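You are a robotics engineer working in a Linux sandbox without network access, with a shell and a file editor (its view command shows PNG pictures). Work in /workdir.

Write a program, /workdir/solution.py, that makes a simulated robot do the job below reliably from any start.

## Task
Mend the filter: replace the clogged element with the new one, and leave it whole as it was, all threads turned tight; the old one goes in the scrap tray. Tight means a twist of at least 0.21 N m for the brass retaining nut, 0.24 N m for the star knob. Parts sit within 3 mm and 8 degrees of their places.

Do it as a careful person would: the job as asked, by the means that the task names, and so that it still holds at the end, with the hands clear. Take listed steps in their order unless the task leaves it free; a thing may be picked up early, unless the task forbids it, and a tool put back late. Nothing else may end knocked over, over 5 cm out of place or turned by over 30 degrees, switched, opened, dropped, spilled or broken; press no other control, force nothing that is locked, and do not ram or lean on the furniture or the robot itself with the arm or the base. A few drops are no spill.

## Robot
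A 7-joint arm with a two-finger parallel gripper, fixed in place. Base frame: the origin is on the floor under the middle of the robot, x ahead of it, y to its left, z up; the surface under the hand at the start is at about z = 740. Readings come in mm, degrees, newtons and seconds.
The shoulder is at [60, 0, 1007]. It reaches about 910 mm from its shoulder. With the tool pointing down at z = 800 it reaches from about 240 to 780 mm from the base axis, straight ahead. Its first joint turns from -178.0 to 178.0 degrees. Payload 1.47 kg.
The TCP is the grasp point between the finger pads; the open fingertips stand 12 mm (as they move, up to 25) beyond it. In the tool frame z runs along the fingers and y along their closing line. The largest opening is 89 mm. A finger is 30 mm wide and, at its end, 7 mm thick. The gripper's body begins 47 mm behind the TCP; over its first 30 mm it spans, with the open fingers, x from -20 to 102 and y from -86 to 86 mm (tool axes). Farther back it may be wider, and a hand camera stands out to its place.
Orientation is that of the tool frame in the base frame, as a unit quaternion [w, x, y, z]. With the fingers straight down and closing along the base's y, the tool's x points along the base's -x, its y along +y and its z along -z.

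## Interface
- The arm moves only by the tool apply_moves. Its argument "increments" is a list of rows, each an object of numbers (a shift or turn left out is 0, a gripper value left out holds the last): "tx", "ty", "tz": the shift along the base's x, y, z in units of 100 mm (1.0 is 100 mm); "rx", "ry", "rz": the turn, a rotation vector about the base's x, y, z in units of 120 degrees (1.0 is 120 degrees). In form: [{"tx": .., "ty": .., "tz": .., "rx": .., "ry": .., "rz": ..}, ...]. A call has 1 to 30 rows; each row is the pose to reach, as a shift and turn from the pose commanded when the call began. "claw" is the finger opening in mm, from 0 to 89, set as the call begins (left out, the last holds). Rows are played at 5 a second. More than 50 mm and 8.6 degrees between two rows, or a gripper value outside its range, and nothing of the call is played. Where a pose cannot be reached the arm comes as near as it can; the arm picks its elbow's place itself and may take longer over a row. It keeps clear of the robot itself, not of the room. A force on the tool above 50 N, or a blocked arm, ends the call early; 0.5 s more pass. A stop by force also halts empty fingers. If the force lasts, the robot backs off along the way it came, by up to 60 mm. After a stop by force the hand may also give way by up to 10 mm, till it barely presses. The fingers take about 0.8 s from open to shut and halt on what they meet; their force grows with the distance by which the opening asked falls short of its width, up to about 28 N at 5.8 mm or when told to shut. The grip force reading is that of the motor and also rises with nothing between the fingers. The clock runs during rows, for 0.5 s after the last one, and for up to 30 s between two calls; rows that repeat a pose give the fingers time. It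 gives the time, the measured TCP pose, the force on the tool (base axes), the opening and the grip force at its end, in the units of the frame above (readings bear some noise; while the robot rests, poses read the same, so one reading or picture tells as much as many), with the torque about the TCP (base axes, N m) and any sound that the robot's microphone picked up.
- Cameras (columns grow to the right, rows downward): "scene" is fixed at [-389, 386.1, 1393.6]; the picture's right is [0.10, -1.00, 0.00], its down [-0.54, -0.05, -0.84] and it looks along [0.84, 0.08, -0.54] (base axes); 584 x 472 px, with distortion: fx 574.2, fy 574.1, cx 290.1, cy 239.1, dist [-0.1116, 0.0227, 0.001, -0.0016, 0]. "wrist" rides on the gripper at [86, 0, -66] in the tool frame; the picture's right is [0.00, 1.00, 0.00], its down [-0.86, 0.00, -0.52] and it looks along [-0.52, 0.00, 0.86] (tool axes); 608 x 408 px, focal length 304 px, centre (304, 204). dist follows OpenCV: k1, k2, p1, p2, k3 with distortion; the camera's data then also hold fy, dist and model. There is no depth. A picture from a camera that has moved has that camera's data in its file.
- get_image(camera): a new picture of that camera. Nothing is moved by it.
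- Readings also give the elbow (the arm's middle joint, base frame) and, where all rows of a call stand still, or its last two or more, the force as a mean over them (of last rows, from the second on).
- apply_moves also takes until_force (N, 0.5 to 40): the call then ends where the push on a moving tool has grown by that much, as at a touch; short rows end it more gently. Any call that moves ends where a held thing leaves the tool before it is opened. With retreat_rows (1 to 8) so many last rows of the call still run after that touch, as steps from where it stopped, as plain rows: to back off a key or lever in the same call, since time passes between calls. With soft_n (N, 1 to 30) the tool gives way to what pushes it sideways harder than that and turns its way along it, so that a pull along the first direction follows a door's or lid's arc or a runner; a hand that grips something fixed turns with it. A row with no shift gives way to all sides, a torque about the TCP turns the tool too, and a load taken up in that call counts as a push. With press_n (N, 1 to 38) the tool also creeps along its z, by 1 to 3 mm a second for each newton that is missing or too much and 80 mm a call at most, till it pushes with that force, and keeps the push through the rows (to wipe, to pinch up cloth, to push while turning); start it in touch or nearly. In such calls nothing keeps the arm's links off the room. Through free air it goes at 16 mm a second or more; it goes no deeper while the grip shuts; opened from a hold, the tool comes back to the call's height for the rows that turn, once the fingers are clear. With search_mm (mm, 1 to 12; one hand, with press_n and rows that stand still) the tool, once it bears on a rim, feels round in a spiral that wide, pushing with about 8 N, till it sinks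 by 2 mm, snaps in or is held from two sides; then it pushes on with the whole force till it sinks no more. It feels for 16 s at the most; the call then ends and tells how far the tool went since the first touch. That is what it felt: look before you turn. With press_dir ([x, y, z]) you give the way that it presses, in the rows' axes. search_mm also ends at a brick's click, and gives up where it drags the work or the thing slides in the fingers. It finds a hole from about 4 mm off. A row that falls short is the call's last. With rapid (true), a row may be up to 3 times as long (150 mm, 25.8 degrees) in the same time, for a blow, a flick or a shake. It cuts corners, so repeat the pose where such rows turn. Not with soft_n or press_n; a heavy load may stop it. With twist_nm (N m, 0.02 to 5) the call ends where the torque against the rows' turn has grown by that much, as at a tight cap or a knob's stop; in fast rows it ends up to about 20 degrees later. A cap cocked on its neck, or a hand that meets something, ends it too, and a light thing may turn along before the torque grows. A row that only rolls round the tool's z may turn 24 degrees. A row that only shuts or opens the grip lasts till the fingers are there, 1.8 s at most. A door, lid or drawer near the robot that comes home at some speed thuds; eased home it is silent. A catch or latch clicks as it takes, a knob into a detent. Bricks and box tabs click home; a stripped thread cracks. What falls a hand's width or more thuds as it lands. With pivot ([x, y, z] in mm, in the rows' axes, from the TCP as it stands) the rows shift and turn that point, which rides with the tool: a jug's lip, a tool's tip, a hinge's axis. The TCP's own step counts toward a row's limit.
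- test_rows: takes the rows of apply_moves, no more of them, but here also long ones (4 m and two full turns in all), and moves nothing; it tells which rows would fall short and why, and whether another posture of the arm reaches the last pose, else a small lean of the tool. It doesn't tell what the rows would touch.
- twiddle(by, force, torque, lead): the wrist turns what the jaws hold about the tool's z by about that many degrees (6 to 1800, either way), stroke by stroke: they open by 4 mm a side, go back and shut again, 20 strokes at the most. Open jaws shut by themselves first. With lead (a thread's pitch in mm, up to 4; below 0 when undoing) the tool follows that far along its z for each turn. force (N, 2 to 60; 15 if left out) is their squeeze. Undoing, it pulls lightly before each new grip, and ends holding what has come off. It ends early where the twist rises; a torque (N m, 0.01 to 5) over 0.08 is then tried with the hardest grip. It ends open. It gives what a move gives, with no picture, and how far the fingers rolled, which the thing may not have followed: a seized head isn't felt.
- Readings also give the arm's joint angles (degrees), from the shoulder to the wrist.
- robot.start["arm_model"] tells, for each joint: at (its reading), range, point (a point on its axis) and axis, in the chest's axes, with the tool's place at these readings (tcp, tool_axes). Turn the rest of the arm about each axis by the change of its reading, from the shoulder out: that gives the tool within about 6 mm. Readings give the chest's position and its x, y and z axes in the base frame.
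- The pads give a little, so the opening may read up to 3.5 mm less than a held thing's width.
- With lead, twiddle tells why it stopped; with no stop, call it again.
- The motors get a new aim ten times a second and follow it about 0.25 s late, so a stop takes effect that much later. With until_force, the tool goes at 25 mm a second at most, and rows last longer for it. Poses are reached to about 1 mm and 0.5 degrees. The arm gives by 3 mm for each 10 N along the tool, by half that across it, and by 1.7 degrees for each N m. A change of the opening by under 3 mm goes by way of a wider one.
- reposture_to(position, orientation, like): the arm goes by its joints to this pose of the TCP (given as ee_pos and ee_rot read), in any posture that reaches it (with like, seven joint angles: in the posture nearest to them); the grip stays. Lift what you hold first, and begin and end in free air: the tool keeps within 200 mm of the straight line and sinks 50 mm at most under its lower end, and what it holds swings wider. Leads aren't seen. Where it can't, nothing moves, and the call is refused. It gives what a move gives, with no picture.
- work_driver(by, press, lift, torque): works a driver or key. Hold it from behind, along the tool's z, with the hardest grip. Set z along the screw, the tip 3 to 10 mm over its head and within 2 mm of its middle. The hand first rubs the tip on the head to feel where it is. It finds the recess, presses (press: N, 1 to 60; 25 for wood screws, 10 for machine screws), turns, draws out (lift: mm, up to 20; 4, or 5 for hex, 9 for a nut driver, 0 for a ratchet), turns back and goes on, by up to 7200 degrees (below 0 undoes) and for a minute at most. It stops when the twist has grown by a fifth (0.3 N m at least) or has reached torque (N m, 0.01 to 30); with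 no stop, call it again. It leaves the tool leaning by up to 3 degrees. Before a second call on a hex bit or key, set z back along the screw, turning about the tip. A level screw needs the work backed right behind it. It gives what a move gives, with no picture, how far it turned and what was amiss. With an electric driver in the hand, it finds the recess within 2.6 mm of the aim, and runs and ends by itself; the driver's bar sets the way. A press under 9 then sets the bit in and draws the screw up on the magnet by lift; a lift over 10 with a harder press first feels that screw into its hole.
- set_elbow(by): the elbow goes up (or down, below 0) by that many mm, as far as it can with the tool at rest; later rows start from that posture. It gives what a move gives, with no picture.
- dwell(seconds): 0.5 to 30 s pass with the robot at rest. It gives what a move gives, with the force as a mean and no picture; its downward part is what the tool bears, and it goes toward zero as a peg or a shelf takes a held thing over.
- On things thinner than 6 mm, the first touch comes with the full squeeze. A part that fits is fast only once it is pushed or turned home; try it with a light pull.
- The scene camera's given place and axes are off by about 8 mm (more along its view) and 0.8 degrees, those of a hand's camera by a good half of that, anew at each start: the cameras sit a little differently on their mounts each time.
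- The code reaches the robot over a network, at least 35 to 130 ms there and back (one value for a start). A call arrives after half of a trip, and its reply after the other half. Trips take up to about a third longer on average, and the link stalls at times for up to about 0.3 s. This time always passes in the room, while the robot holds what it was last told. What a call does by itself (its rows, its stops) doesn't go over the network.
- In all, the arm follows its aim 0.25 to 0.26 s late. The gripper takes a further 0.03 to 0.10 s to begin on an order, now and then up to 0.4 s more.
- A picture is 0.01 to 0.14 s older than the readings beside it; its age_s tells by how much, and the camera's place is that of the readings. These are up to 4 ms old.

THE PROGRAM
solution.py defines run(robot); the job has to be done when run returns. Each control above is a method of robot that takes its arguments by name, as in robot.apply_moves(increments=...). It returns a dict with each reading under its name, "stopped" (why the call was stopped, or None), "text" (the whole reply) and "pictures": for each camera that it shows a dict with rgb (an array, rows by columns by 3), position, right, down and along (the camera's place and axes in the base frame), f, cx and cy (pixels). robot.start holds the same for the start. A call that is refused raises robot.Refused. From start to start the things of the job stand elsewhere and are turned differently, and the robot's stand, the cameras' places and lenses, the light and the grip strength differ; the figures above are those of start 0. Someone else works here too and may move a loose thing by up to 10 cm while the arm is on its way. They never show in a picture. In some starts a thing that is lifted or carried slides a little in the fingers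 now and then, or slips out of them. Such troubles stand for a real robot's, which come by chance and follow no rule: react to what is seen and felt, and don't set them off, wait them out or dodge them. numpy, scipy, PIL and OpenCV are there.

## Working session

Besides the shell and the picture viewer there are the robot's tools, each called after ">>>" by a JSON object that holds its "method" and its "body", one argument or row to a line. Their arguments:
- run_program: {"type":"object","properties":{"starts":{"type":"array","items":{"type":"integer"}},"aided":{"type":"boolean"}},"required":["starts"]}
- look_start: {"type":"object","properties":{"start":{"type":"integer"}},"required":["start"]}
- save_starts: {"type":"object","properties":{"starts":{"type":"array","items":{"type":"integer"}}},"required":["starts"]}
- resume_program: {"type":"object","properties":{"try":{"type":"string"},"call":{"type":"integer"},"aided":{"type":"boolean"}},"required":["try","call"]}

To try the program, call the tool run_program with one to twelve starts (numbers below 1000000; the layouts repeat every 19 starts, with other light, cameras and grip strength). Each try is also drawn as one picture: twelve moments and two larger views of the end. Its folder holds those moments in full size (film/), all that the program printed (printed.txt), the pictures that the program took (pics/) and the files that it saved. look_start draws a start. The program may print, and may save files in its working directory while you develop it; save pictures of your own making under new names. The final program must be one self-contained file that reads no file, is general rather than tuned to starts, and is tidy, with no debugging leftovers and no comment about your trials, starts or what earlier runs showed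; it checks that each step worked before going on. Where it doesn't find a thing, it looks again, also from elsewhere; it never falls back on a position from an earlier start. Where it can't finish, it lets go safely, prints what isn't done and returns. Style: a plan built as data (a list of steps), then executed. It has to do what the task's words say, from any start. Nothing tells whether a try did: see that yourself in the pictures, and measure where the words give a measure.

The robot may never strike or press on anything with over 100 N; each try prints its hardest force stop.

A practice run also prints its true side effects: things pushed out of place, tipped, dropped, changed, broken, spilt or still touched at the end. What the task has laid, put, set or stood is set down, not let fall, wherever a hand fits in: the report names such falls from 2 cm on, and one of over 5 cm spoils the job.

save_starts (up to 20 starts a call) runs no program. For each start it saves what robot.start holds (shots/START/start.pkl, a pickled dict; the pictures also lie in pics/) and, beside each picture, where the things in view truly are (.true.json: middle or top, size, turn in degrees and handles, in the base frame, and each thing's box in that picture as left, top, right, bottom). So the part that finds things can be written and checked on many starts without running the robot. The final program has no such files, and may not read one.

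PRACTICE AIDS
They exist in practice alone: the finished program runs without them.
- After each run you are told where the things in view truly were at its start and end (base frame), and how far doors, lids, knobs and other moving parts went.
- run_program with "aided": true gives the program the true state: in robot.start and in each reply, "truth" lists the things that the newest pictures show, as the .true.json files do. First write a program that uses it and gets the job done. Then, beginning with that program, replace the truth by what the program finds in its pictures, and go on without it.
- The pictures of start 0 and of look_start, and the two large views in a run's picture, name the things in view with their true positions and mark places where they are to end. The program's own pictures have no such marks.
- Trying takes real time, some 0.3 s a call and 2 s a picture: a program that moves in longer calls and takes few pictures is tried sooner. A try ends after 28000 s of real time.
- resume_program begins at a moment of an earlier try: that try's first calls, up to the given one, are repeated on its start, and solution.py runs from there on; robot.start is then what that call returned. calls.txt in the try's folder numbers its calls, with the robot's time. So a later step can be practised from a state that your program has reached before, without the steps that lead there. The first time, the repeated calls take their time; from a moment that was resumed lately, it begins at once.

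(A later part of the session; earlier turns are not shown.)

View /workdir/my/v.png

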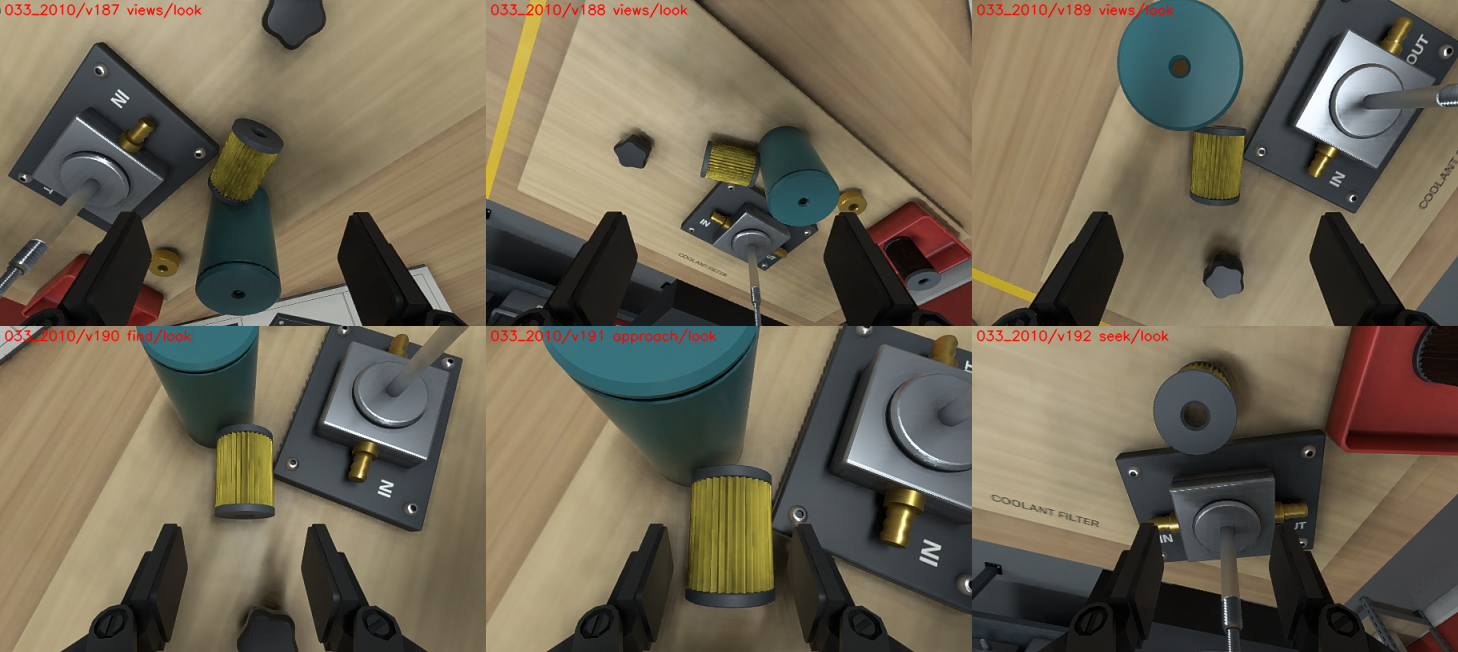

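```bash
cd /workdir; ls my; cat my/build.sh; wc -l my/p*.py; cat my/p3_world.py
```

```text
an1.py
an2.py
an3.py
build.sh
c1.log
c1.pkl
c2.pkl
c3.pkl
cal.pkl
cand.py
close.pkl
col.py
dev_tail.py
devlib.py
ed.py
lg.sh
m_scene0.png
m_scene1.png
m_wrist0.png
m_wrist1.png
mock.py
mont.py
p1_motion.py
p2_vision.py
p3_world.py
p4_job.py
reg.py
rlib.py
sheet.png
show.py
show2.py
st.sh
summ.py
sv.py
t1.py
t10.py
t11.py
t12.py
t13.py
t14.py
t15.py
t16.py
t17.py
t18.py
t19.py
t2.py
t20.py
t21.py
t22.py
t23.py
t24.py
t25.py
t26.py
t27.py
t28.py
t29.py
t3.py
t30.py
t31.py
t32.py
t33.py
t34.py
t35.py
t4.py
t5.py
t6.py
t7.py
t8.py
t9.py
tlib.py
tr.py
ulib.py
v.png
v1.png
x_drag.py
x_drop.py
x_drop2.py
x_drop3.py
zoom.py
#!/bin/bash
cd /workdir; cat my/p1_motion.py my/p2_vision.py my/p3_world.py my/p4_job.py > solution.py
[ "$1" = final ] || cat my/dev_tail.py $1 >> solution.py
python3 -m py_compile solution.py && wc -l solution.py
  346 my/p1_motion.py
  243 my/p2_vision.py
  371 my/p3_world.py
  753 my/p4_job.py
 1713 total


# ---------------------------------------------------------------------------------------------
# The things of the job. Heights count from the kit board's top.
# ---------------------------------------------------------------------------------------------

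TABLE = -18
ROD_TIP = 142

# Scores from which a thing counts as seen: where it is known to be, in a new place, and beyond doubt.
LIKELY, FOUND, CERTAIN = 0.4, 0.5, 0.62

PLATE = Solid(rectangle(150, 110), [(0.7, 0, "grey"), (1, 0, "grey"), (1, 9.5, "grey"), (0.7, 9.5, None)],
              backdrop="wood")
TRAY = Solid(rectangle(118.3, 118.3), [(0, 0, "red"), (0.975, 0, "red"), (1, 30, "red"), (0.6, 30, "red"),
                                       (0, 30, None)])
HOUSING = Solid(circle(28.7), [(0.9, 32, "teal"), (1, 32, "teal"), (1, 120.2, "teal"), (0.95, 122, "teal"),
                               (0.6, 122, None)])


@dataclass(eq=False)
class Thing:
    """Something loose. Its pose is that of the middle of its foot, with z along its axis."""
    name: str
    solid: Solid
    hull: tuple                 # (radius, height) of the rims that it can rest on
    tilts: tuple = (0,)         # of its axis when it rests
    period: int = 0             # the turn about its axis after which it looks the same; 0 if round
    riders: tuple = ()          # corners of convex bodies on it that hide part of its solid
    pose: Pose = None

    @property
    def radius(self):
        return max(r for r, _ in self.hull)

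    @property
    def height(self):
        return max(z for _, z in self.hull)

    @property
    def middle(self):
        return UP * self.height / 2

    @property
    def centre(self):
        return self.pose.to_world(self.middle)

    @property
    def tilt(self):
        return angle_between(self.pose.axis, UP)

    def corners(self, pose):
        """Points a little outside its surface."""
        return pose.to_world(self.solid.points + 1.5 * unit(self.solid.points - self.middle))

    def stature(self, tilt):
        """How high its centre is over the surface when it rests at this tilt."""
        sin, cos = abs(np.sin(np.radians(tilt))), np.cos(np.radians(tilt))
        return max(r * sin + (self.height / 2 - z) * cos for r, z in self.hull)

    def moved(self, pose, rows):
        """Its pose after a shift and a turn about its centre, from six numbers or rows of six."""
        centre = pose.to_world(self.middle)
        return Pose.of(rows).shifted(centre) @ pose.shifted(-centre)

    def pushed(self, pose, rows):
        """Its pose after a level shift and turn, from x, y and angle or rows of these."""
        return self.moved(pose, np.insert(rows, [2, 2, 2], 0, axis=-1))

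    def unhidden(self, view, pose):
        return view.without([pose.to_world(rider) for rider in self.riders])

    def judge(self, pose, views):
        """Fit a rough pose to the pictures' edges. Returns a score from 0 to 1 and the fitted pose.
        Of three pictures one may be poor, as when something hides part of the thing."""
        def adjusted(x):
            return self.pushed(pose @ Pose.of([0, 0, 0, 0, 0, x[3]]), x[:3])

        views = [self.unhidden(view, pose) for view in views]
        x, _ = fit_edges([self.solid], views, lambda x, view: view.camera.inverse() @ adjusted(x), (2, 2, 4, 4))
        fitted = adjusted(x)
        scores = sorted(self.solid.match(view, self.moved(fitted, np.zeros((1, 6))), 0.5)[0]
                        * self.solid.sharpness(view, fitted) for view in views)
        if len(scores) > 2:
            scores[0] = max(scores[0], scores[1] / 4)
        return np.prod(scores) ** (0.5 / len(views)), fitted


@dataclass(eq=False)
class Part(Thing):
    """A part of the filter. All of them go over its centre rod."""
    width: float = 0            # between the jaws
    pinch: float = 0            # where on its axis the pads bear
    seat: float = 0             # height of its foot when fitted
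    pitch: float = 0            # of its thread
    tight: float = 0            # the least twist, N m
    reversible: bool = False

    @property
    def thread_start(self):
        return self.seat + 6 * self.pitch

    def either_way(self):
        """The poses that stand for how it lies."""
        return [self.pose, self.flipped(self.pose)] if self.reversible else [self.pose]

    def flipped(self, pose):
        return pose @ Pose.of([0, 0, self.height, 0, 180, 0])


def element(name, paper):
    solid = Solid(circle(19.9), [(0.35, 0, "grey"), (1, 0, "grey"), (1, 4, paper), (1, 52, "grey"),
                                 (1, 56, "grey"), (0.35, 56, None)],
                  [(5.2, 54, 1), (5.2, 2, -1), (20, 52, 0), (19.6, 6, 0)])
    return Part(name, solid, ((20, 0), (20, 56)), (0, 90), width=39.5, pinch=49, seat=38, reversible=True)


def make_parts():
    knob = Solid(circle(18.6, lobes=3.2), [(0.5, 7.5, "black"), (1, 9.5, "black"), (1, 20.3, "black"),
                                           (0.87, 23, "black"), (0, 23, None)], [(9, 0, -1), (3, 0, -1)], (9, 7))
    cover = Solid(circle(28.7), [(0.9, 0, "teal"), (1, 0, "teal"), (1, 88.2, "teal"), (0.95, 90, "cool"),
                                 (0.17, 90, None)], [(4.9, 90, 1), (25.7, 0, -1), (28.7, 85, 0)])
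    nut = Solid(circle(16.1), [(0.6, 5, "yellow"), (0.96, 5, "yellow"), (1, 5.7, "yellow"), (1, 16.3, "yellow"),
                               (0.96, 17, "yellow"), (0.38, 17, None)],
                [(6, 17, 1), (9.5, 0, -1), (6, 0, -1)], (9.5, 5))
    return {
        "knob": Part("star knob", knob, ((8, 0), (17, 9), (17, 23)), (0, 40, 90, 180), 72,
                     width=34.3, pinch=14, seat=122, pitch=1.0, tight=0.24),
        "cover": Part("cover", cover, ((29, 0), (29, 90)), (0, 90, 180), width=58, pinch=66, seat=32),
        "nut": Part("retaining nut", nut, ((9.5, 0), (16, 5), (16, 17)), (0, 90, 180),
                    width=31, pinch=14.5, seat=94, pitch=1.5, tight=0.21),
        "old": element("clogged element", "dark"),
        "new": element("new element", "yellow"),
    }


class Block:
    """An obstacle: a rectangle with rounded corners, drawn out along its pose's z. Distances to it
    count `leeway` times, so that the fingers may come close to the surface they work on."""

    def __init__(self, pose, size, height, radius=0.0, leeway=1.0, bears=True):
        self.pose, self.height, self.radius, self.leeway, self.bears = pose, height, radius, leeway, bears
        self.half = np.array(size) / 2
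        self.bulky = radius + self.half.min() > 10

    def level_gap(self, points):
        side = abs(self.pose.to_local(points)[..., :2]) - self.half
        return np.linalg.norm(np.maximum(side, 0), axis=-1) + np.minimum(side.max(-1), 0) - self.radius

    def gap(self, points):
        level = self.level_gap(points)
        upward = abs((points - self.pose.p) @ self.pose.axis - self.height / 2) - self.height / 2
        return np.where((level > 0) & (upward > 0), np.hypot(level, upward), np.maximum(level, upward))


class Bench:
    """The work place as last seen. Its frame lies on the kit board where the filter was found, with
    x along the board and y away from the robot."""

    def __init__(self, frame, parts):
        self.frame, self.parts = frame, parts
        riders = [np.array(list(product((-x, x), (-y, y), (10, top))))
                  for x, y, top in ((38, 38, 33), (66, 8, 30), (26, 26, 130))]
        self.filter = Thing("filter", PLATE, ((55, 0), (55, 9.5)), period=180, riders=riders, pose=frame)
        self.tray = Thing("scrap tray", TRAY, ((60, 0), (60, 30)), period=90)
        self.ground = [Block(self.at(0, 0, TABLE - 50), (4000, 4000), 50, leeway=6),
                       Block(self.at(0, 20, TABLE), (540, 300), -TABLE, leeway=6)]
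        # The table to the left of the board belongs to other work and is kept clear of.
        self.neighbours = [Block(self.at(-650, 100, TABLE), (600, 500), 28, bears=False),
                           Block(self.at(-730, 100, TABLE), (600, 500), 120, bears=False)]
        self.leaflet = []

    def at(self, x, y, z):
        return self.frame @ Pose.of([x, y, z, 0, 0, 0])

    def height_of(self, p):
        return p[2] - self.frame.p[2]

    def rod(self, height):
        """The point of the filter's rod at this height."""
        return at_height(self.filter.pose.p, self.frame.p[2] + height)

    def on_rod(self, thing):
        return thing in self.parts and thing.pose is not None and level_distance(thing.centre, self.rod(0)) < 6

    def in_tray(self, part):
        return abs(self.tray.pose.to_local(part.centre)[:2]).max() < 50

    def put(self, thing, pose):
        """Note a thing's new pose. What is on the filter's rod goes along with the filter."""
        for part in self.parts:
            if thing is self.filter and self.on_rod(part):
                part.pose = part.pose.shifted(at_height(pose.p - thing.pose.p, 0))
        thing.pose = pose

    def obstacles(self, but=None):
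        """What stands in the way of the hand, or of the thing `but`."""
        blocks = self.ground + self.neighbours + self.leaflet
        if but in (self.filter, self.tray):
            return blocks
        plate = self.filter.pose
        blocks += [Block(plate, (150, 110), 10, leeway=4), Block(plate, (70, 70), 32, leeway=2),
                   Block(plate, (130, 14), 29, leeway=2, bears=False), Block(plate, (0, 0), ROD_TIP, 6, bears=False)]
        for part in self.parts:
            if part is not but and part.pose is not None:
                blocks.append(Block(part.pose, (0, 0), part.height, part.radius, bears=self.on_rod(part)))
        if self.tray.pose is not None:
            blocks.append(Block(self.tray.pose, (120, 120), 4, leeway=6))
            for side in range(4):
                wall = self.tray.pose @ Pose.of([*58 * direction(90 * side), 0, 0, 90 * side])
                blocks.append(Block(wall, (4, 120), 30, leeway=2, bears=False))
        return blocks

    def floor(self, points, but=None):
        """The height of the surface under the points."""
        return np.max([np.where(b.level_gap(points) < 0, b.pose.p[2] + b.height, 0)
                       for b in self.obstacles(but) if b.bears], axis=0)

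    def clearance(self, points, radii=0.0, but=None):
        return min(((b.gap(points) - radii) * b.leeway).min() for b in self.obstacles(but))

    def resting(self, thing, rows, tilt):
        """The poses of a thing at rest, from rows of x, y, heading and the turn about its own axis."""
        centres = np.c_[rows[:, :2], np.zeros(len(rows))]
        centres[:, 2] = self.floor(centres, thing) + thing.stature(tilt)
        R = Rotation.from_euler("ZYZ", np.insert(rows[:, 2:], 1, tilt, axis=1), degrees=True).as_matrix()
        return Pose((centres - R @ thing.middle)[:, None], R)

    def grid(self, xs, ys):
        return self.frame.to_world(np.array([(x, y, 0.0) for x in xs for y in ys]))

    def free_spots(self, part):
        """Places on the board, best first: roomy, near the filter, in easy reach and away from the
        table's edges, which run along the board's front and right side."""
        spots = self.grid(range(-225, 226, 25), range(-90, 131, 22))
        reach = np.linalg.norm((spots - SHOULDER)[:, :2], axis=1)
        cost = 0.2 * np.linalg.norm(spots - self.rod(0), axis=1) + np.maximum(abs(reach - 480) - 110, 0)
        x, y, _ = self.frame.to_local(spots).T
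        cost += np.maximum(x - 120, 0) + np.maximum(20 - y, 0)
        crowding = []
        for block in self.obstacles(part)[len(self.ground):]:
            room = block.gap(spots + UP * 8) - part.radius
            wanted = 55 + 0.6 * max(part.height, min(block.height, 90)) / block.leeway
            crowding.append(np.where(room < 15, np.inf, np.maximum(wanted - room, 0) ** 2 / 30))
        cost += np.max(crowding, axis=0)
        return [spots[i] for i in np.argsort(cost) if np.isfinite(cost[i])]

    # -- Finding things in pictures

    def mark_leaflet(self, views):
        """Add the leaflet to the obstacles. It leans back from the line where paper meets wood."""
        def lines(rows):
            return Pose.of(np.c_[rows[:, :2], np.tile([self.frame.p[2] + TABLE, 0, 0], (len(rows), 1)), rows[:, 2]])

        def score(rows, coarse):
            def seen(view, colour, behind):
                points = lines(rows).to_world(np.array([(x, behind, 0) for x in range(-205, 206, 10)]))
                return lookup(view.colours[colour] * view.clear, view.pixels(view.camera.to_local(points)))
            d = 3 + 12 * coarse
            return np.max([seen(v, "paper", d) * seen(v, "wood", -d) - seen(v, "wood", d) / 2 for v in views],
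                          axis=0).mean(1)

        along = heading(self.frame.R[:, 0])
        seeds = [(x, y, along + h) for x, y, _ in self.grid(range(-200, 201, 50), range(150, 400, 12))
                 for h in range(-30, 31, 5)]
        row, value = climb(score, seeds, (25, 25, 3), brood=60)
        if value > 0.15:
            sheet = lines(row[None])[0] @ Pose.of([0, 0, 0, 54, 0, 0]) @ Pose.of([0, 165, -200, 0, 0, 0])
            self.leaflet = [Block(sheet, (430, 330), 200, bears=False)]

    def in_sight(self, eye, points, but):
        """Which of the points, of shape (n, 1, 3), no bulky thing hides from the eye."""
        rays = points + unit(eye - points) * np.arange(0, 200, 20)[:, None]
        return np.min([b.gap(rays).min(1) for b in self.obstacles(but) if b.height > 30 and b.bulky], axis=0) > 0

    def agreement(self, thing, poses, views, slack):
        """How well the views show the thing at each of the poses that have room and are in sight."""
        centres = poses.to_world(thing.middle[None])
        room = np.min([b.gap(centres)[:, 0] for b in self.obstacles(thing)], axis=0)
        scores = [thing.solid.match(view, poses, slack) * self.in_sight(view.camera.p, centres, thing)
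                  for view in views]
        return np.mean(scores, axis=0) * (room > min(map(thing.stature, thing.tilts)) - 2)

    def search(self, thing, views, spots, spacing):
        """The likeliest pose near any of the spots for each way that a thing can rest."""
        def score(rows, coarse):
            return self.agreement(thing, self.resting(thing, rows, tilt), views, spacing * coarse)

        for tilt in thing.tilts:
            headings = np.arange(0, 360, 20) if tilt % 180 else [0]
            spins = np.arange(0, thing.period, 18) if thing.period else [0]
            centres = self.resting(thing, np.c_[spots, np.zeros(len(spots))], tilt).to_world(thing.middle[None])
            around = centres + np.c_[circle(0.6 * thing.radius, 6), np.zeros(6)]
            tint = np.mean([view.share(thing.solid.colours, around) for view in views], axis=0)
            best = [spots[i, :2] for i in np.argsort(-tint)[:6000 // len(headings) // len(spins)] if tint[i] > 0.3]
            seeds = [(*spot, *angles) for spot in best for angles in product(headings, spins)]
            if seeds:
                spread = (spacing / 2, spacing / 2, 8 if tilt % 180 else 0, 8 if thing.period else 0)
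                row, _ = climb(score, seeds, spread, keep=16)
                yield self.resting(thing, row[None], tilt)[0]

    def search_propped(self, thing, pose, views):
        """The likeliest pose near a resting one, should the thing be propped up on something."""
        def poses(rows):
            return thing.moved(pose, np.c_[rows[:, :2], abs(rows[:, 2]), rows[:, 3:]])

        row, _ = climb(lambda rows, coarse: self.agreement(thing, poses(rows), views, 4 * coarse),
                       np.zeros((16, 6)), (4, 4, 5, 15, 15, 15), rounds=8, keep=16, brood=50)
        return poses(row[None])[0]

    def search_near(self, thing, view):
        """The likeliest pose of a thing that has at most been pushed a little."""
        view = thing.unhidden(view, thing.pose)
        seeds = list(product(range(-16, 17, 4), range(-16, 17, 4), range(-24, 25, 12)))
        row, _ = climb(lambda rows, coarse: thing.solid.match(view, thing.pushed(thing.pose, rows), 4 * coarse),
                       seeds, (2, 2, 6))
        return thing.pushed(thing.pose, row)

    def search_rod(self, part, view):
        """The likeliest pose of a part on the rod."""
        def poses(rows):
            zero = np.zeros((len(rows), 2))
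            return Pose.of(np.c_[zero, np.maximum(rows[:, 0], part.seat), zero, rows[:, 1]]).shifted(self.rod(0))

        seeds = [(z, spin) for z in range(int(part.seat), ROD_TIP + 2, 3) for spin in range(0, part.period + 1, 12)]
        row, _ = climb(lambda rows, coarse: part.solid.match(view, poses(rows), 3 * coarse),
                       seeds, (1.5, 6 if part.period else 0))
        return poses(row[None])[0]

    def best_guess(self, thing, views, spots, spacing):
        """The score and the pose that best explain the views, of all near the spots."""
        poses = list(self.search(thing, views, spots, spacing))
        if thing in self.parts and level_distance(spots.T, self.rod(0)).min() < spacing:
            poses += [self.search_rod(thing, view) for view in views]
        score, best = best_of([thing.judge(pose, views) for pose in poses])
        if thing not in self.parts or len(views) == 1 or best is None:
            return score, best
        if score < CERTAIN:
            propped = [thing.judge(self.search_propped(thing, pose, views), views) for pose in poses]
            score, best = best_of([(score, best)] + [(value - 0.08, pose) for value, pose in propped])
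        if abs(best.axis[2]) < 0.5:
            score, best = best_of([thing.judge(pose, views) for pose in (best, thing.flipped(best))])
        return score, best

    def recognise(self, thing, view, needed=LIKELY):
        """Whether the view shows a thing about where and as it was. If so, its pose is updated."""
        if self.on_rod(thing) and not self.recognise(self.filter, view):
            return False
        search = self.search_rod if self.on_rod(thing) else self.search_near
        score, pose = thing.judge(search(thing, view), [view])
        if score > needed:
            self.put(thing, pose)
        return score > needed


def find_housing(view, spots, spacing):
    """The bench frame that best explains a teal can on a dark plate on wood, and its score."""
    def frames(rows):
        return Pose.of(np.c_[rows[:, :2], np.tile([spots[0, 2], 0, 0], (len(rows), 1)), rows[:, 2]])

    def score(rows, coarse):
        can, plate = (solid.match(view, frames(rows), spacing * coarse) for solid in (HOUSING, PLATE))
        wood = view.share(["wood"], frames(rows).to_world(np.c_[rectangle(180, 140, 6), np.zeros(24)]))
        return np.sqrt(can * plate) * wood

    teal = view.share(["teal"], spots[:, None] + np.c_[circle(15, 6), np.tile([70, 110], 3)])
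    seeds = [(p[0], p[1], outward(p) - 90 + h) for p in spots[teal > 0.4] for h in range(-75, 76, 15)]
    if not seeds:
        return None, 0.0
    row, value = climb(score, seeds, (spacing / 2, spacing / 2, 6))
    return frames(row[None])[0], value
```

```bash
cd /workdir; cat my/p1_motion.py; cat my/dev_tail.py; cat my/rlib.py; cat my/ed.py
```

```text
"""Change the element of the coolant filter.

The steps are listed in PLAN at the end of this file. Things are located by fitting models of them
to the hand camera's pictures; seats and threads are found by touch and by the wrist's torque.
All lengths are in mm and all angles in degrees, in the robot's base frame unless said otherwise.
"""
from contextlib import suppress
from copy import copy
from dataclasses import dataclass
from itertools import chain, islice, product

import cv2
import numpy as np
from scipy.spatial.transform import Rotation

# ---------------------------------------------------------------------------------------------
# Geometry
# ---------------------------------------------------------------------------------------------

UP = np.array([0.0, 0.0, 1.0])
TOOL_DOWN = np.diag([-1.0, 1.0, -1.0])
SHOULDER = np.array([60.0, 0.0, 1007.0])


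class Trouble(Exception):
    """A step could not be done."""


class OutOfReach(Trouble):
    """The arm fell short of a pose."""


def unit(v):
    return v / np.maximum(np.linalg.norm(v, axis=-1, keepdims=True), 1e-9)


def turn(vector):
    """The rotation matrix of a rotation vector."""
    return Rotation.from_rotvec(np.array(vector, float), degrees=True).as_matrix()


def turn_vector(matrix):
    return Rotation.from_matrix(matrix).as_rotvec(degrees=True)


def swing(a, b):
    """The shortest rotation, as a vector, that takes direction a to direction b."""
    cross = np.cross(a, b)
    return unit(cross) * np.degrees(np.arctan2(np.linalg.norm(cross), a @ b))


def angle_between(a, b):
    return np.degrees(np.arccos(np.clip(a @ b, -1, 1)))


def turned(a, b):
    """The angle between two poses."""
    return np.linalg.norm(turn_vector(a.R @ b.R.T))


def heading(v):
    return np.degrees(np.arctan2(v[1], v[0]))


def direction(angle):
    return np.array([np.cos(np.radians(angle)), np.sin(np.radians(angle)), 0.0])


def wrap(angle):
    return (angle + 180) % 360 - 180


def at_height(p, z):
    return np.array([p[0], p[1], z], float)


def level_distance(a, b):
    return np.hypot(a[0] - b[0], a[1] - b[1])


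@dataclass
class Pose:
    """A position and a rotation matrix; many poses at once have shapes (n, 1, 3) and (n, 3, 3)."""
    p: np.ndarray
    R: np.ndarray

    @staticmethod
    def of(vector):
        """From six numbers, or rows of six: a shift and a rotation vector."""
        vector = np.asarray(vector, float)
        return Pose(vector[:3] if vector.ndim == 1 else vector[:, None, :3], turn(vector[..., 3:]))

    def __getitem__(self, i):
        return Pose(self.p[i, 0] if np.isscalar(i) else self.p[i], self.R[i])

    def __matmul__(self, other):
        return Pose(self.to_world(np.array(other.p, ndmin=self.R.ndim - 1)), self.R @ other.R)

    def inverse(self):
        return Pose(-self.p @ self.R, self.R.swapaxes(-1, -2))

    def to_world(self, points):
        return points @ self.R.swapaxes(-1, -2) + self.p

    def to_local(self, points):
        return (points - self.p) @ self.R

    def shifted(self, by):
        return Pose(self.p + by, self.R)

    def at_height(self, z):
        return Pose(at_height(self.p, z), self.R)

    def backed(self, by):
        return self.shifted(-by * self.axis)

    @property
    def axis(self):
        return self.R[..., 2]


def tool_pose(p, facing, pitch=0.0):
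    """The tool with its camera side towards the heading `facing`; `pitch` raises that side."""
    return Pose(np.array(p, float), turn(UP * (facing + 180)) @ TOOL_DOWN @ turn([0, pitch, 0]))


def outward(p):
    """The heading from the shoulder to p. A tool facing this way has its wrist at mid-range."""
    return heading(p - SHOULDER)


def attitude(pose, wrist=0.0):
    """A tool's orientation as (facing, lean about x, lean about y), with the facing unwrapped
    to the value that puts the last joint nearest to `wrist`."""
    lean = swing(-UP, pose.axis)
    middle = outward(pose.p) - wrist
    facing = middle + wrap(heading(turn(-lean) @ pose.R[:, 0]) - middle)
    return np.array([facing, lean[0], lean[1]])


def wrist_angle(pose):
    return outward(pose.p) - attitude(pose)[0]


def wrist_centre(pose):
    flange = pose.p - 247 * pose.axis
    away = flange - SHOULDER - 150 * UP
    return flange - 76 * unit(away - (away @ pose.axis) * pose.axis)


def stretch(pose):
    return np.linalg.norm(wrist_centre(pose) - SHOULDER)


def forearm(pose):
    """From the wrist to the elbow, with the elbow up."""
    span, inward = stretch(pose), unit(SHOULDER - wrist_centre(pose))
    along = np.clip((351 ** 2 - 298 ** 2 + span ** 2) / (2 * span), -350, 350)
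    return along * inward + np.sqrt(351 ** 2 - along ** 2) * unit(UP - inward[2] * inward)


def wrist_room(pose):
    """How far the wrist's joints stay from their ends, and from where the wrist would flip over."""
    ahead = -unit(forearm(pose))
    hinge = unit(np.cross(ahead, pose.axis))
    roll = angle_between(hinge, direction(outward(wrist_centre(pose)) + 90))
    return min(110 - roll, angle_between(ahead, pose.axis) - 14, 160 - angle_between(hinge, -pose.R[:, 1]))


def within_reach(pose):
    return 250 < stretch(pose) < 628 and abs(wrist_angle(pose)) < 125 and wrist_room(pose) > 8


def fingertip(gap):
    """How far the fingertips stand beyond the TCP."""
    return 25 - 13 * (gap / 89) ** 2.2


def fingertips(gap):
    """The two ends of the fingertips' edge, midway between the fingers."""
    return np.array([(x, 0, fingertip(gap)) for x in (-15, 15)])


def finger_hulls(gap):
    tip = fingertip(gap) + 1
    return [np.array([(x, side * (gap / 2 + y), z) for x in (-15.5, 15.5)
                      for y, z in ((-0.5, tip), (8, tip), (-0.5, tip - 60), (26, tip - 60))]) for side in (-1, 1)]


def hand_spheres(gaps):
    """Spheres (x, y, z, radius) in the tool's frame that stand for the hand at these openings."""
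    spheres = [(x, side * (gap / 2 + y), fingertip(gap) - back, radius) for gap in gaps for side in (-1, 1)
               for x in (-15, 0, 15) for y, back, radius in ((0, 0, 0), (7, 0, 0), (0, 12, 0), (7, 12, 1), (7, 26, 5))]
    spheres += [(0, side * (max(gaps) * share + y), z, 16) for side in (-1, 1)
                for share, y, z in ((0.5, 12, -25), (0.3, 44, -52))]
    spheres += [(x, y, -62, 15) for x in (-15, 15) for y in (-28, 0, 28)]
    spheres += [(-44, 0, -76, 21), (-44, 0, -106, 21), (55, 0, -75, 16), (88, 0, -64, 20)]
    return np.array(spheres + [(0, 0, z, 47) for z in (-100, -140, -180, -240)], float)


def forearm_spheres(pose):
    """Spheres in the base frame along the forearm."""
    return np.insert(wrist_centre(pose) + np.outer((0, 0.15, 0.3, 0.5), forearm(pose)), 3, 62, axis=1)


# ---------------------------------------------------------------------------------------------
# The arm
# ---------------------------------------------------------------------------------------------

class Arm:
    """Moves to absolute poses. Rows count from the commanded pose, so that is kept in `aim`."""

    def __init__(self, robot):
        self.robot = robot
        self.state = robot.start
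        self.reset_aim()

    @property
    def pose(self):
        w, x, y, z = self.state["ee_rot"]
        return Pose(np.array(self.state["ee_pos"], float), Rotation.from_quat([x, y, z, w]).as_matrix())

    @property
    def gap(self):
        return self.state["finger_gap"]

    @property
    def force(self):
        return np.array(self.state.get("mean force", self.state["ft_force"]), float)

    @property
    def twist(self):
        return self.state["wrist_torque"][2]

    @property
    def fell_short(self):
        return "out of reach" in self.state["text"]

    @property
    def wound_up(self):
        """Whether the first and third joints, which can turn against each other, have drifted apart."""
        return abs(self.state["joint angles"][2]) > 50

    @property
    def joint_room(self):
        """How near the nearest joint is to the end of its range."""
        ends = np.array(self.robot.start["arm_model"]["range"])
        return abs(ends.T - self.state["joint angles"]).min()

    def rows(self, poses):
        return [self.row(q.p - self.aim.p, turn_vector(q.R @ self.aim.R.T)) for q in poses]

    @staticmethod
    def row(shift, rotation):
        values = np.concatenate([np.asarray(shift) / 100, np.asarray(rotation) / 120])
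        return dict(zip(("tx", "ty", "tz", "rx", "ry", "rz"), map(float, values)))

    def path(self, goals, step):
        """Poses, one a row, along straight legs through the goals; each leg eases in and out."""
        p, a = self.aim.p, attitude(self.aim, self.state["joint angles"][6])
        poses = []
        for goal in goals:
            b = attitude(goal)
            angle = np.hypot(b[0] - a[0], np.linalg.norm(b[1:] - a[1:]))
            size = max(np.linalg.norm(goal.p - p) / step, angle / 7.5)
            n = int(np.ceil(size)) + (2 if size > 1 and step > 10 else 0)
            i = np.arange(n) + 0.5
            pace = np.minimum(1, np.minimum(i, n - i) / 2) if step > 10 else np.ones(n)
            for s in np.cumsum(pace) / max(pace.sum(), 1e-9):
                facing, *lean = a + s * (b - a)
                poses.append(Pose(p + s * (goal.p - p), turn([*lean, 0]) @ tool_pose(p, facing).R))
            p, a = goal.p, b
        return poses

    def move(self, *goals, step=40.0, settle=0, **options):
        """Go through the goals. Returns why the move was stopped, or None."""
        poses = self.path(goals, step)
        poses += [poses[-1] if poses else self.aim] * max(settle, 0 if poses else 1)
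        while poses:
            n = 1
            while n < min(30, len(poses)) and turned(poses[n], self.aim) < 165:
                n += 1
            batch, poses = poses[:n], poses[n:]
            self.state = self.robot.apply_moves(increments=self.rows(batch), **options)
            if self.state["stopped"]:
                self.recover_aim([self.aim] + batch)
                return self.state["stopped"]
            if self.fell_short:
                self.reset_aim()
                return None
            self.aim = batch[-1]
        if "press_n" in options:
            self.reset_aim()
        elif settle >= 2:
            self.correct_aim()
        return None

    def reset_aim(self):
        self.aim, self.aim_samples = self.pose, 1

    def recover_aim(self, poses):
        """After a stop the aim lies on the rows' line if the reply says so, else at the tool."""
        here = self.pose
        if "row's line" not in self.state["stopped"]:
            self.reset_aim()
            return
        marks = []
        for a, b in zip(poses, poses[1:]):
            leg = b.p - a.p
            s = np.clip((here.p - a.p) @ leg / max(leg @ leg, 1e-9), 0, 1)
            marks.append(Pose(a.p + s * leg, turn(s * turn_vector(b.R @ a.R.T)) @ a.R))
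        self.aim = min(marks, key=lambda q: np.linalg.norm(q.p - here.p) + turned(q, here))

    def correct_aim(self):
        """At rest in free air the tool scatters about the commanded pose: average that in."""
        here = self.pose
        if np.linalg.norm(self.force[:2]) > 2.5:
            return
        self.aim_samples = min(self.aim_samples + 1, 6)
        gain = 1.0 if np.linalg.norm(here.p - self.aim.p) > 5 else 1 / self.aim_samples
        self.aim = Pose(self.aim.p + gain * (here.p - self.aim.p),
                        turn(gain * turn_vector(here.R @ self.aim.R.T)) @ self.aim.R)

    def grip(self, opening):
        self.state = self.robot.apply_moves(increments=[self.row([0] * 3, [0] * 3)], claw=float(opening))
        return self.gap

    def roll(self, angle, rise=0.0, pace=22.0, **options):
        """Turn about the tool's own axis, anticlockwise from above, by `pace` degrees a row."""
        n = int(np.ceil(abs(angle) / pace))
        vector = -self.aim.axis * angle
        self.state = self.robot.apply_moves(
            increments=[self.row(UP * rise * s, vector * s) for s in np.arange(1, n + 1) / n], **options)
        if self.state["stopped"] or self.fell_short or "press_n" in options:
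            self.reset_aim()
        else:
            self.aim = Pose(self.aim.p + UP * rise, turn(vector) @ self.aim.R)
        return self.state["stopped"]

    def straighten(self, pose):
        """Go by the joints to a pose in free air, in the posture with the elbow on top."""
        x, y, z, w = Rotation.from_matrix(pose.R).as_quat()
        like = [outward(pose.p), 0, 0, 95, 0, 85, wrist_angle(pose)]
        self.state = self.robot.reposture_to(position=pose.p.tolist(), orientation=[w, x, y, z],
                                             like=[float(angle) for angle in like])
        self.reset_aim()


# ======================= development harness (not part of the final file) =======================
import pickle as _pk, time as _tm, sys as _sys
_N={'knob':'star knob','cover':'filter cover','nut':'brass retaining nut','old':'clogged element','new':'element','filter':'filter head'}
_S=dict(n=0,calls=0,truth={},log=open('log.txt','w'),job=None,pic=None)
def _L(*a):
    j=_S['job']; print(f"[{_S['calls']} t{j.arm.state['t']:.0f}]" if j else '',*a,file=_S['log'],flush=True)
class _Rob:
    def __init__(s,r): s.r=r; s.start=r.start; s.Refused=r.Refused
    def __getattr__(s,n):
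        f=getattr(s.r,n)
        def g(**k):
            r=f(**k); _S['calls']+=1
            if n=='get_image':
                _S['pic']=list(r['pictures'].values())[0]; _S['truth']={t['name']:t for t in r.get('truth',[]) if 'centre' in t}
            else:
                o={a:b for a,b in k.items() if a!='increments'}
                if r.get('stopped') or 'short' in r['text'] or 'reach' in r['text'] or 'press_n' in k or 'sound' in r['text'] or n!='apply_moves':
                    _L('  CALL',n,o if n=='apply_moves' else '',r['ee_pos'],'F',r['ft_force'],'T',r['wrist_torque'][2],'gap',r['finger_gap'],'|',r['stopped'],'|',' '.join(l for l in r['text'].split('\n') if not l.split(':')[0] in('t','ee_pos','ee_rot','ft_force','wrist_torque','finger_gap','grip_force','joint angles','elbow','chest position','chest axes','truth','mean force'))[:400])
                _S.setdefault('trace',[]).append((r['t'],o,r['ee_pos'],r['ee_rot'],r['ft_force'],r['wrist_torque'],r['finger_gap'],r['grip_force'],r['joint angles'],r['stopped']))
            return r
        return g
def _key(job,th):
    for k,p in job.parts.items():
        if p is th: return k
    return 'tray' if th.name=='scrap tray' else 'filter'
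def _err(job,th,pose):
    t=_S['truth'].get(_N.get(_key(job,th),'scrap tray'))
    if pose is None or t is None: return 'no truth' if pose is not None else None
    return f"err {(pose.to_world(th.middle)-t['centre']).round(1)} tilt {angle_between(pose.axis,UP):.1f}/{t['tilt']}"
def _wrap(cls,name,after=None,before=None):
    f=getattr(cls,name)
    def g(s,*a,**k):
        if before: before(s,*a,**k)
        r=f(s,*a,**k)
        if after: after(s,r,*a,**k)
        return r
    setattr(cls,name,g)
def _look(j,v):
    _S['n']+=1; who='/'.join(_sys._getframe(i).f_code.co_name for i in (4,3)).replace('g/',''); d=dict(_S['pic']); T=lambda q:None if q is None else (q.p,q.R)
    d.update(p=v.tool.p,R=v.tool.R,gap=j.arm.gap,truth=_S['truth'],mount=T(j.mount),bench=T(j.bench and j.bench.frame),parts={k:T(p.pose) for k,p in j.parts.items()},tray=T(j.bench and j.bench.tray.pose),filter=T(j.bench and j.bench.filter.pose),
      leaflet=T(j.bench.leaflet[0].pose) if j.bench and j.bench.leaflet else None,held=j.held and _key(j,j.held),in_hand=T(j.in_hand),who=who,call=_S['calls'])
    _pk.dump(d,open(f"v{_S['n']:03d}.pkl",'wb'))
_wrap(Job,'picture',_look)
def _judge(th,r,p,v): _S.setdefault('sc',[]).append((round(float(r[0]),2),round(angle_between(r[1].axis,UP))))
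_wrap(Thing,'judge',_judge)
def _rec(b,r,th,v,*a):
    j=_S['job']; k=_key(j,th); sc=_S.pop('sc',[None])[-1]
    if k=='filter':
        t=_S['truth'].get('filter head'); _S['fil']=f"(filter {sc and sc[0]} at {b.frame.to_local(th.pose.p)[:2].round(1)} e{t and round(level_distance(t['centre'],th.pose.p),1)})"
        if _sys._getframe(2).f_code.co_name=='recognise' and r: return
    _L(f"v{_S['n']} recognise",k,r,sc,*([] if k=='filter' else [_err(j,th,th.pose),th.pose is not None and b.frame.to_local(th.pose.p).round(1)]),_S.pop('fil',''))
_wrap(Bench,'recognise',_rec)
_wrap(Bench,'best_guess',lambda b,r,th,vs,*a:_L(f"v{_S['n']} guess{len(vs)}",_key(_S['job'],th),round(r[0],2),_S.pop('sc',None),_err(_S['job'],th,r[1]),r[1] and b.frame.to_local(r[1].to_world(th.middle)).round()))
_climb=climb
def climb(*a,**k):
    r=_climb(*a,**k); _S['climb']=r[1]; return r
_fh=find_housing
def find_housing(*a):
    r=_fh(*a); _L('housing',r[0] and (r[0].p.round(1),round(heading(r[0].R[:,0]),1)),round(r[1],2)); return r
_wrap(Job,'inspect',lambda j,r:_L(f"v{_S['n']} inspect",_key(j,j.held),round(_S['climb'],2),'was',_S['was'],'now',j.in_hand.p.round(1),round(lean(j.in_hand),1),_err(j,j.held,j.arm.pose@j.in_hand),'gap',j.arm.gap),lambda j:_S.update(was=(j.in_hand.p.round(1),round(float(lean(j.in_hand)),1))))
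_wrap(Job,'calibrate',lambda j,r,f:_L('calibrated',j.bench.frame.p.round(2),round(heading(j.bench.frame.R[:,0]),2),j.mount.p.round(2),_S['truth'].get('filter cover',{}).get('centre')))
_wrap(Job,'plan_grasp',lambda j,r,p,*s:_L('grasp',_key(j,p),*([None] if r[0] is None else [r[0].p.round(1),'wrist',round(wrist_angle(r[0])),'lean',round(lean(r[0].inverse()@p.pose)),'play',round(r[1]-p.width)])))
_wrap(Job,'plan_rest',lambda j,r,s,g:_L('rest',j.bench.frame.to_local(r[0]).round(),round(wrap(outward(r[0])-r[1])),r[2]))
_wrap(Job,'stroke',lambda j,r,p,a,**k:_L('stroke',_key(j,p),a,k,r,'h',round(j.bench.height_of(p.pose.p),1),'F',j.arm.force,'T',j.arm.twist,'gap',j.arm.gap))
_wrap(Arm,'roll',lambda a,r,x,*_,**k:abs(x)<5 and _L('  tw',a.twist))
_wrap(Job,'unwind',lambda j,r:_L('UNWOUND',_S['q'],'->',j.arm.state['joint angles'],'held',j.held and j.held.name),lambda j:_S.update(q=j.arm.state['joint angles']))
_wrap(Job,'plan_drag',lambda j,r,p:_L('SHOVE',_key(j,p),'tilt',round(p.tilt),'at',j.bench.frame.to_local(p.centre).round(),'tips',j.bench.frame.to_local(r[0].backed(-25).p).round(),'by',(r[1]@j.bench.frame.R).round(),'lean',round(angle_between(r[0].axis,-UP))))
_co=carry_out
def carry_out(job,step):
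    _L('==== STEP',step.aim); _S['job']=job
    r=_co(job,step); _pk.dump(_S.get('trace'),open('trace.pkl','wb')); return r
_print=print
def print(*a,**k):
    if 'file' not in k: _L('PRINT',*a)
    _print(*a,**k)
_run=run
def run(robot):
    np.set_printoptions(legacy='1.25',suppress=True)
    _run(_Rob(robot)); print('t',_S['job'].arm.state['t'],'calls',_S['calls'],'pics',_S['n'])
import pickle,json,time,sys,glob,re
for f in ('p1_motion','p2_vision','p3_world','p4_job'): exec(open(f"{__import__('os').environ.get('SRC','/workdir/my')}/{f}.py").read())
_t=open('/workdir/my/tlib.py').read(); exec(_t[_t.index('np.set_print'):])
NAMES={'knob':'star knob','cover':'filter cover','nut':'brass retaining nut','old':'clogged element','new':'element','tray':'scrap tray','filter':'filter head'}
def restore(f,past=False):
    d=pickle.load(open(f,'rb')); j=Job.__new__(Job); U=lambda q:None if q is None else Pose(q[0].copy(),q[1].copy())
    j.parts=make_parts(); j.mount=U(d['mount']); j.bench=Bench(U(d['bench']),list(j.parts.values()))
    for k,p in j.parts.items(): p.pose=U(d['parts'][k])
    j.bench.tray.pose=U(d['tray'])
    if d['leaflet']: j.bench.leaflet=[Block(U(d['leaflet']),(430,330),200,bears=False)]
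    j.held=d['held'] and j.parts[d['held']]; j.in_hand=U(d['in_hand']); T=Pose(d['p'],d['R'])
    v=View(d,T@j.mount,T)
    v=v.without([T.to_world(q) for q in finger_hulls(d['gap'])])
    if d.get('filter'): j.bench.filter.pose=U(d['filter'])
    if j.held and past: v=v.without([j.held.corners(T@j.in_hand)])
    j.look=lambda:v; j.things=dict(j.parts,tray=j.bench.tray,filter=j.bench.filter)
    return j,v,d
def events(run,kind):
    for line in open(f'{run}/log.txt'):
        m=re.search(r' v(\d+) '+kind+r' (\w+)',line)
        if m: yield f'{run}/v{int(m[1]):03d}.pkl',m[2]
def label(im,t):
    cv2.putText(im,t,(4,16),0,.5,(0,0,255),1,cv2.LINE_AA); return im
def sub(f,a,b):
    f='/workdir/my/'+{1:'p1_motion',2:'p2_vision',3:'p3_world',4:'p4_job',5:'dev_tail'}[f]+'.py'
    s=open(f).read(); assert s.count(a)==1,(f,s.count(a),a); open(f,'w').write(s.replace(a,b))
def between(f,a,b,new):
    f='/workdir/my/'+{1:'p1_motion',2:'p2_vision',3:'p3_world',4:'p4_job',5:'dev_tail'}[f]+'.py'
    s=open(f).read(); assert s.count(a)==1,(f,s.count(a),a); i=s.index(a); k=s.index(b,i+1) if b else len(s); open(f,'w').write(s[:i]+new+s[k:])
```

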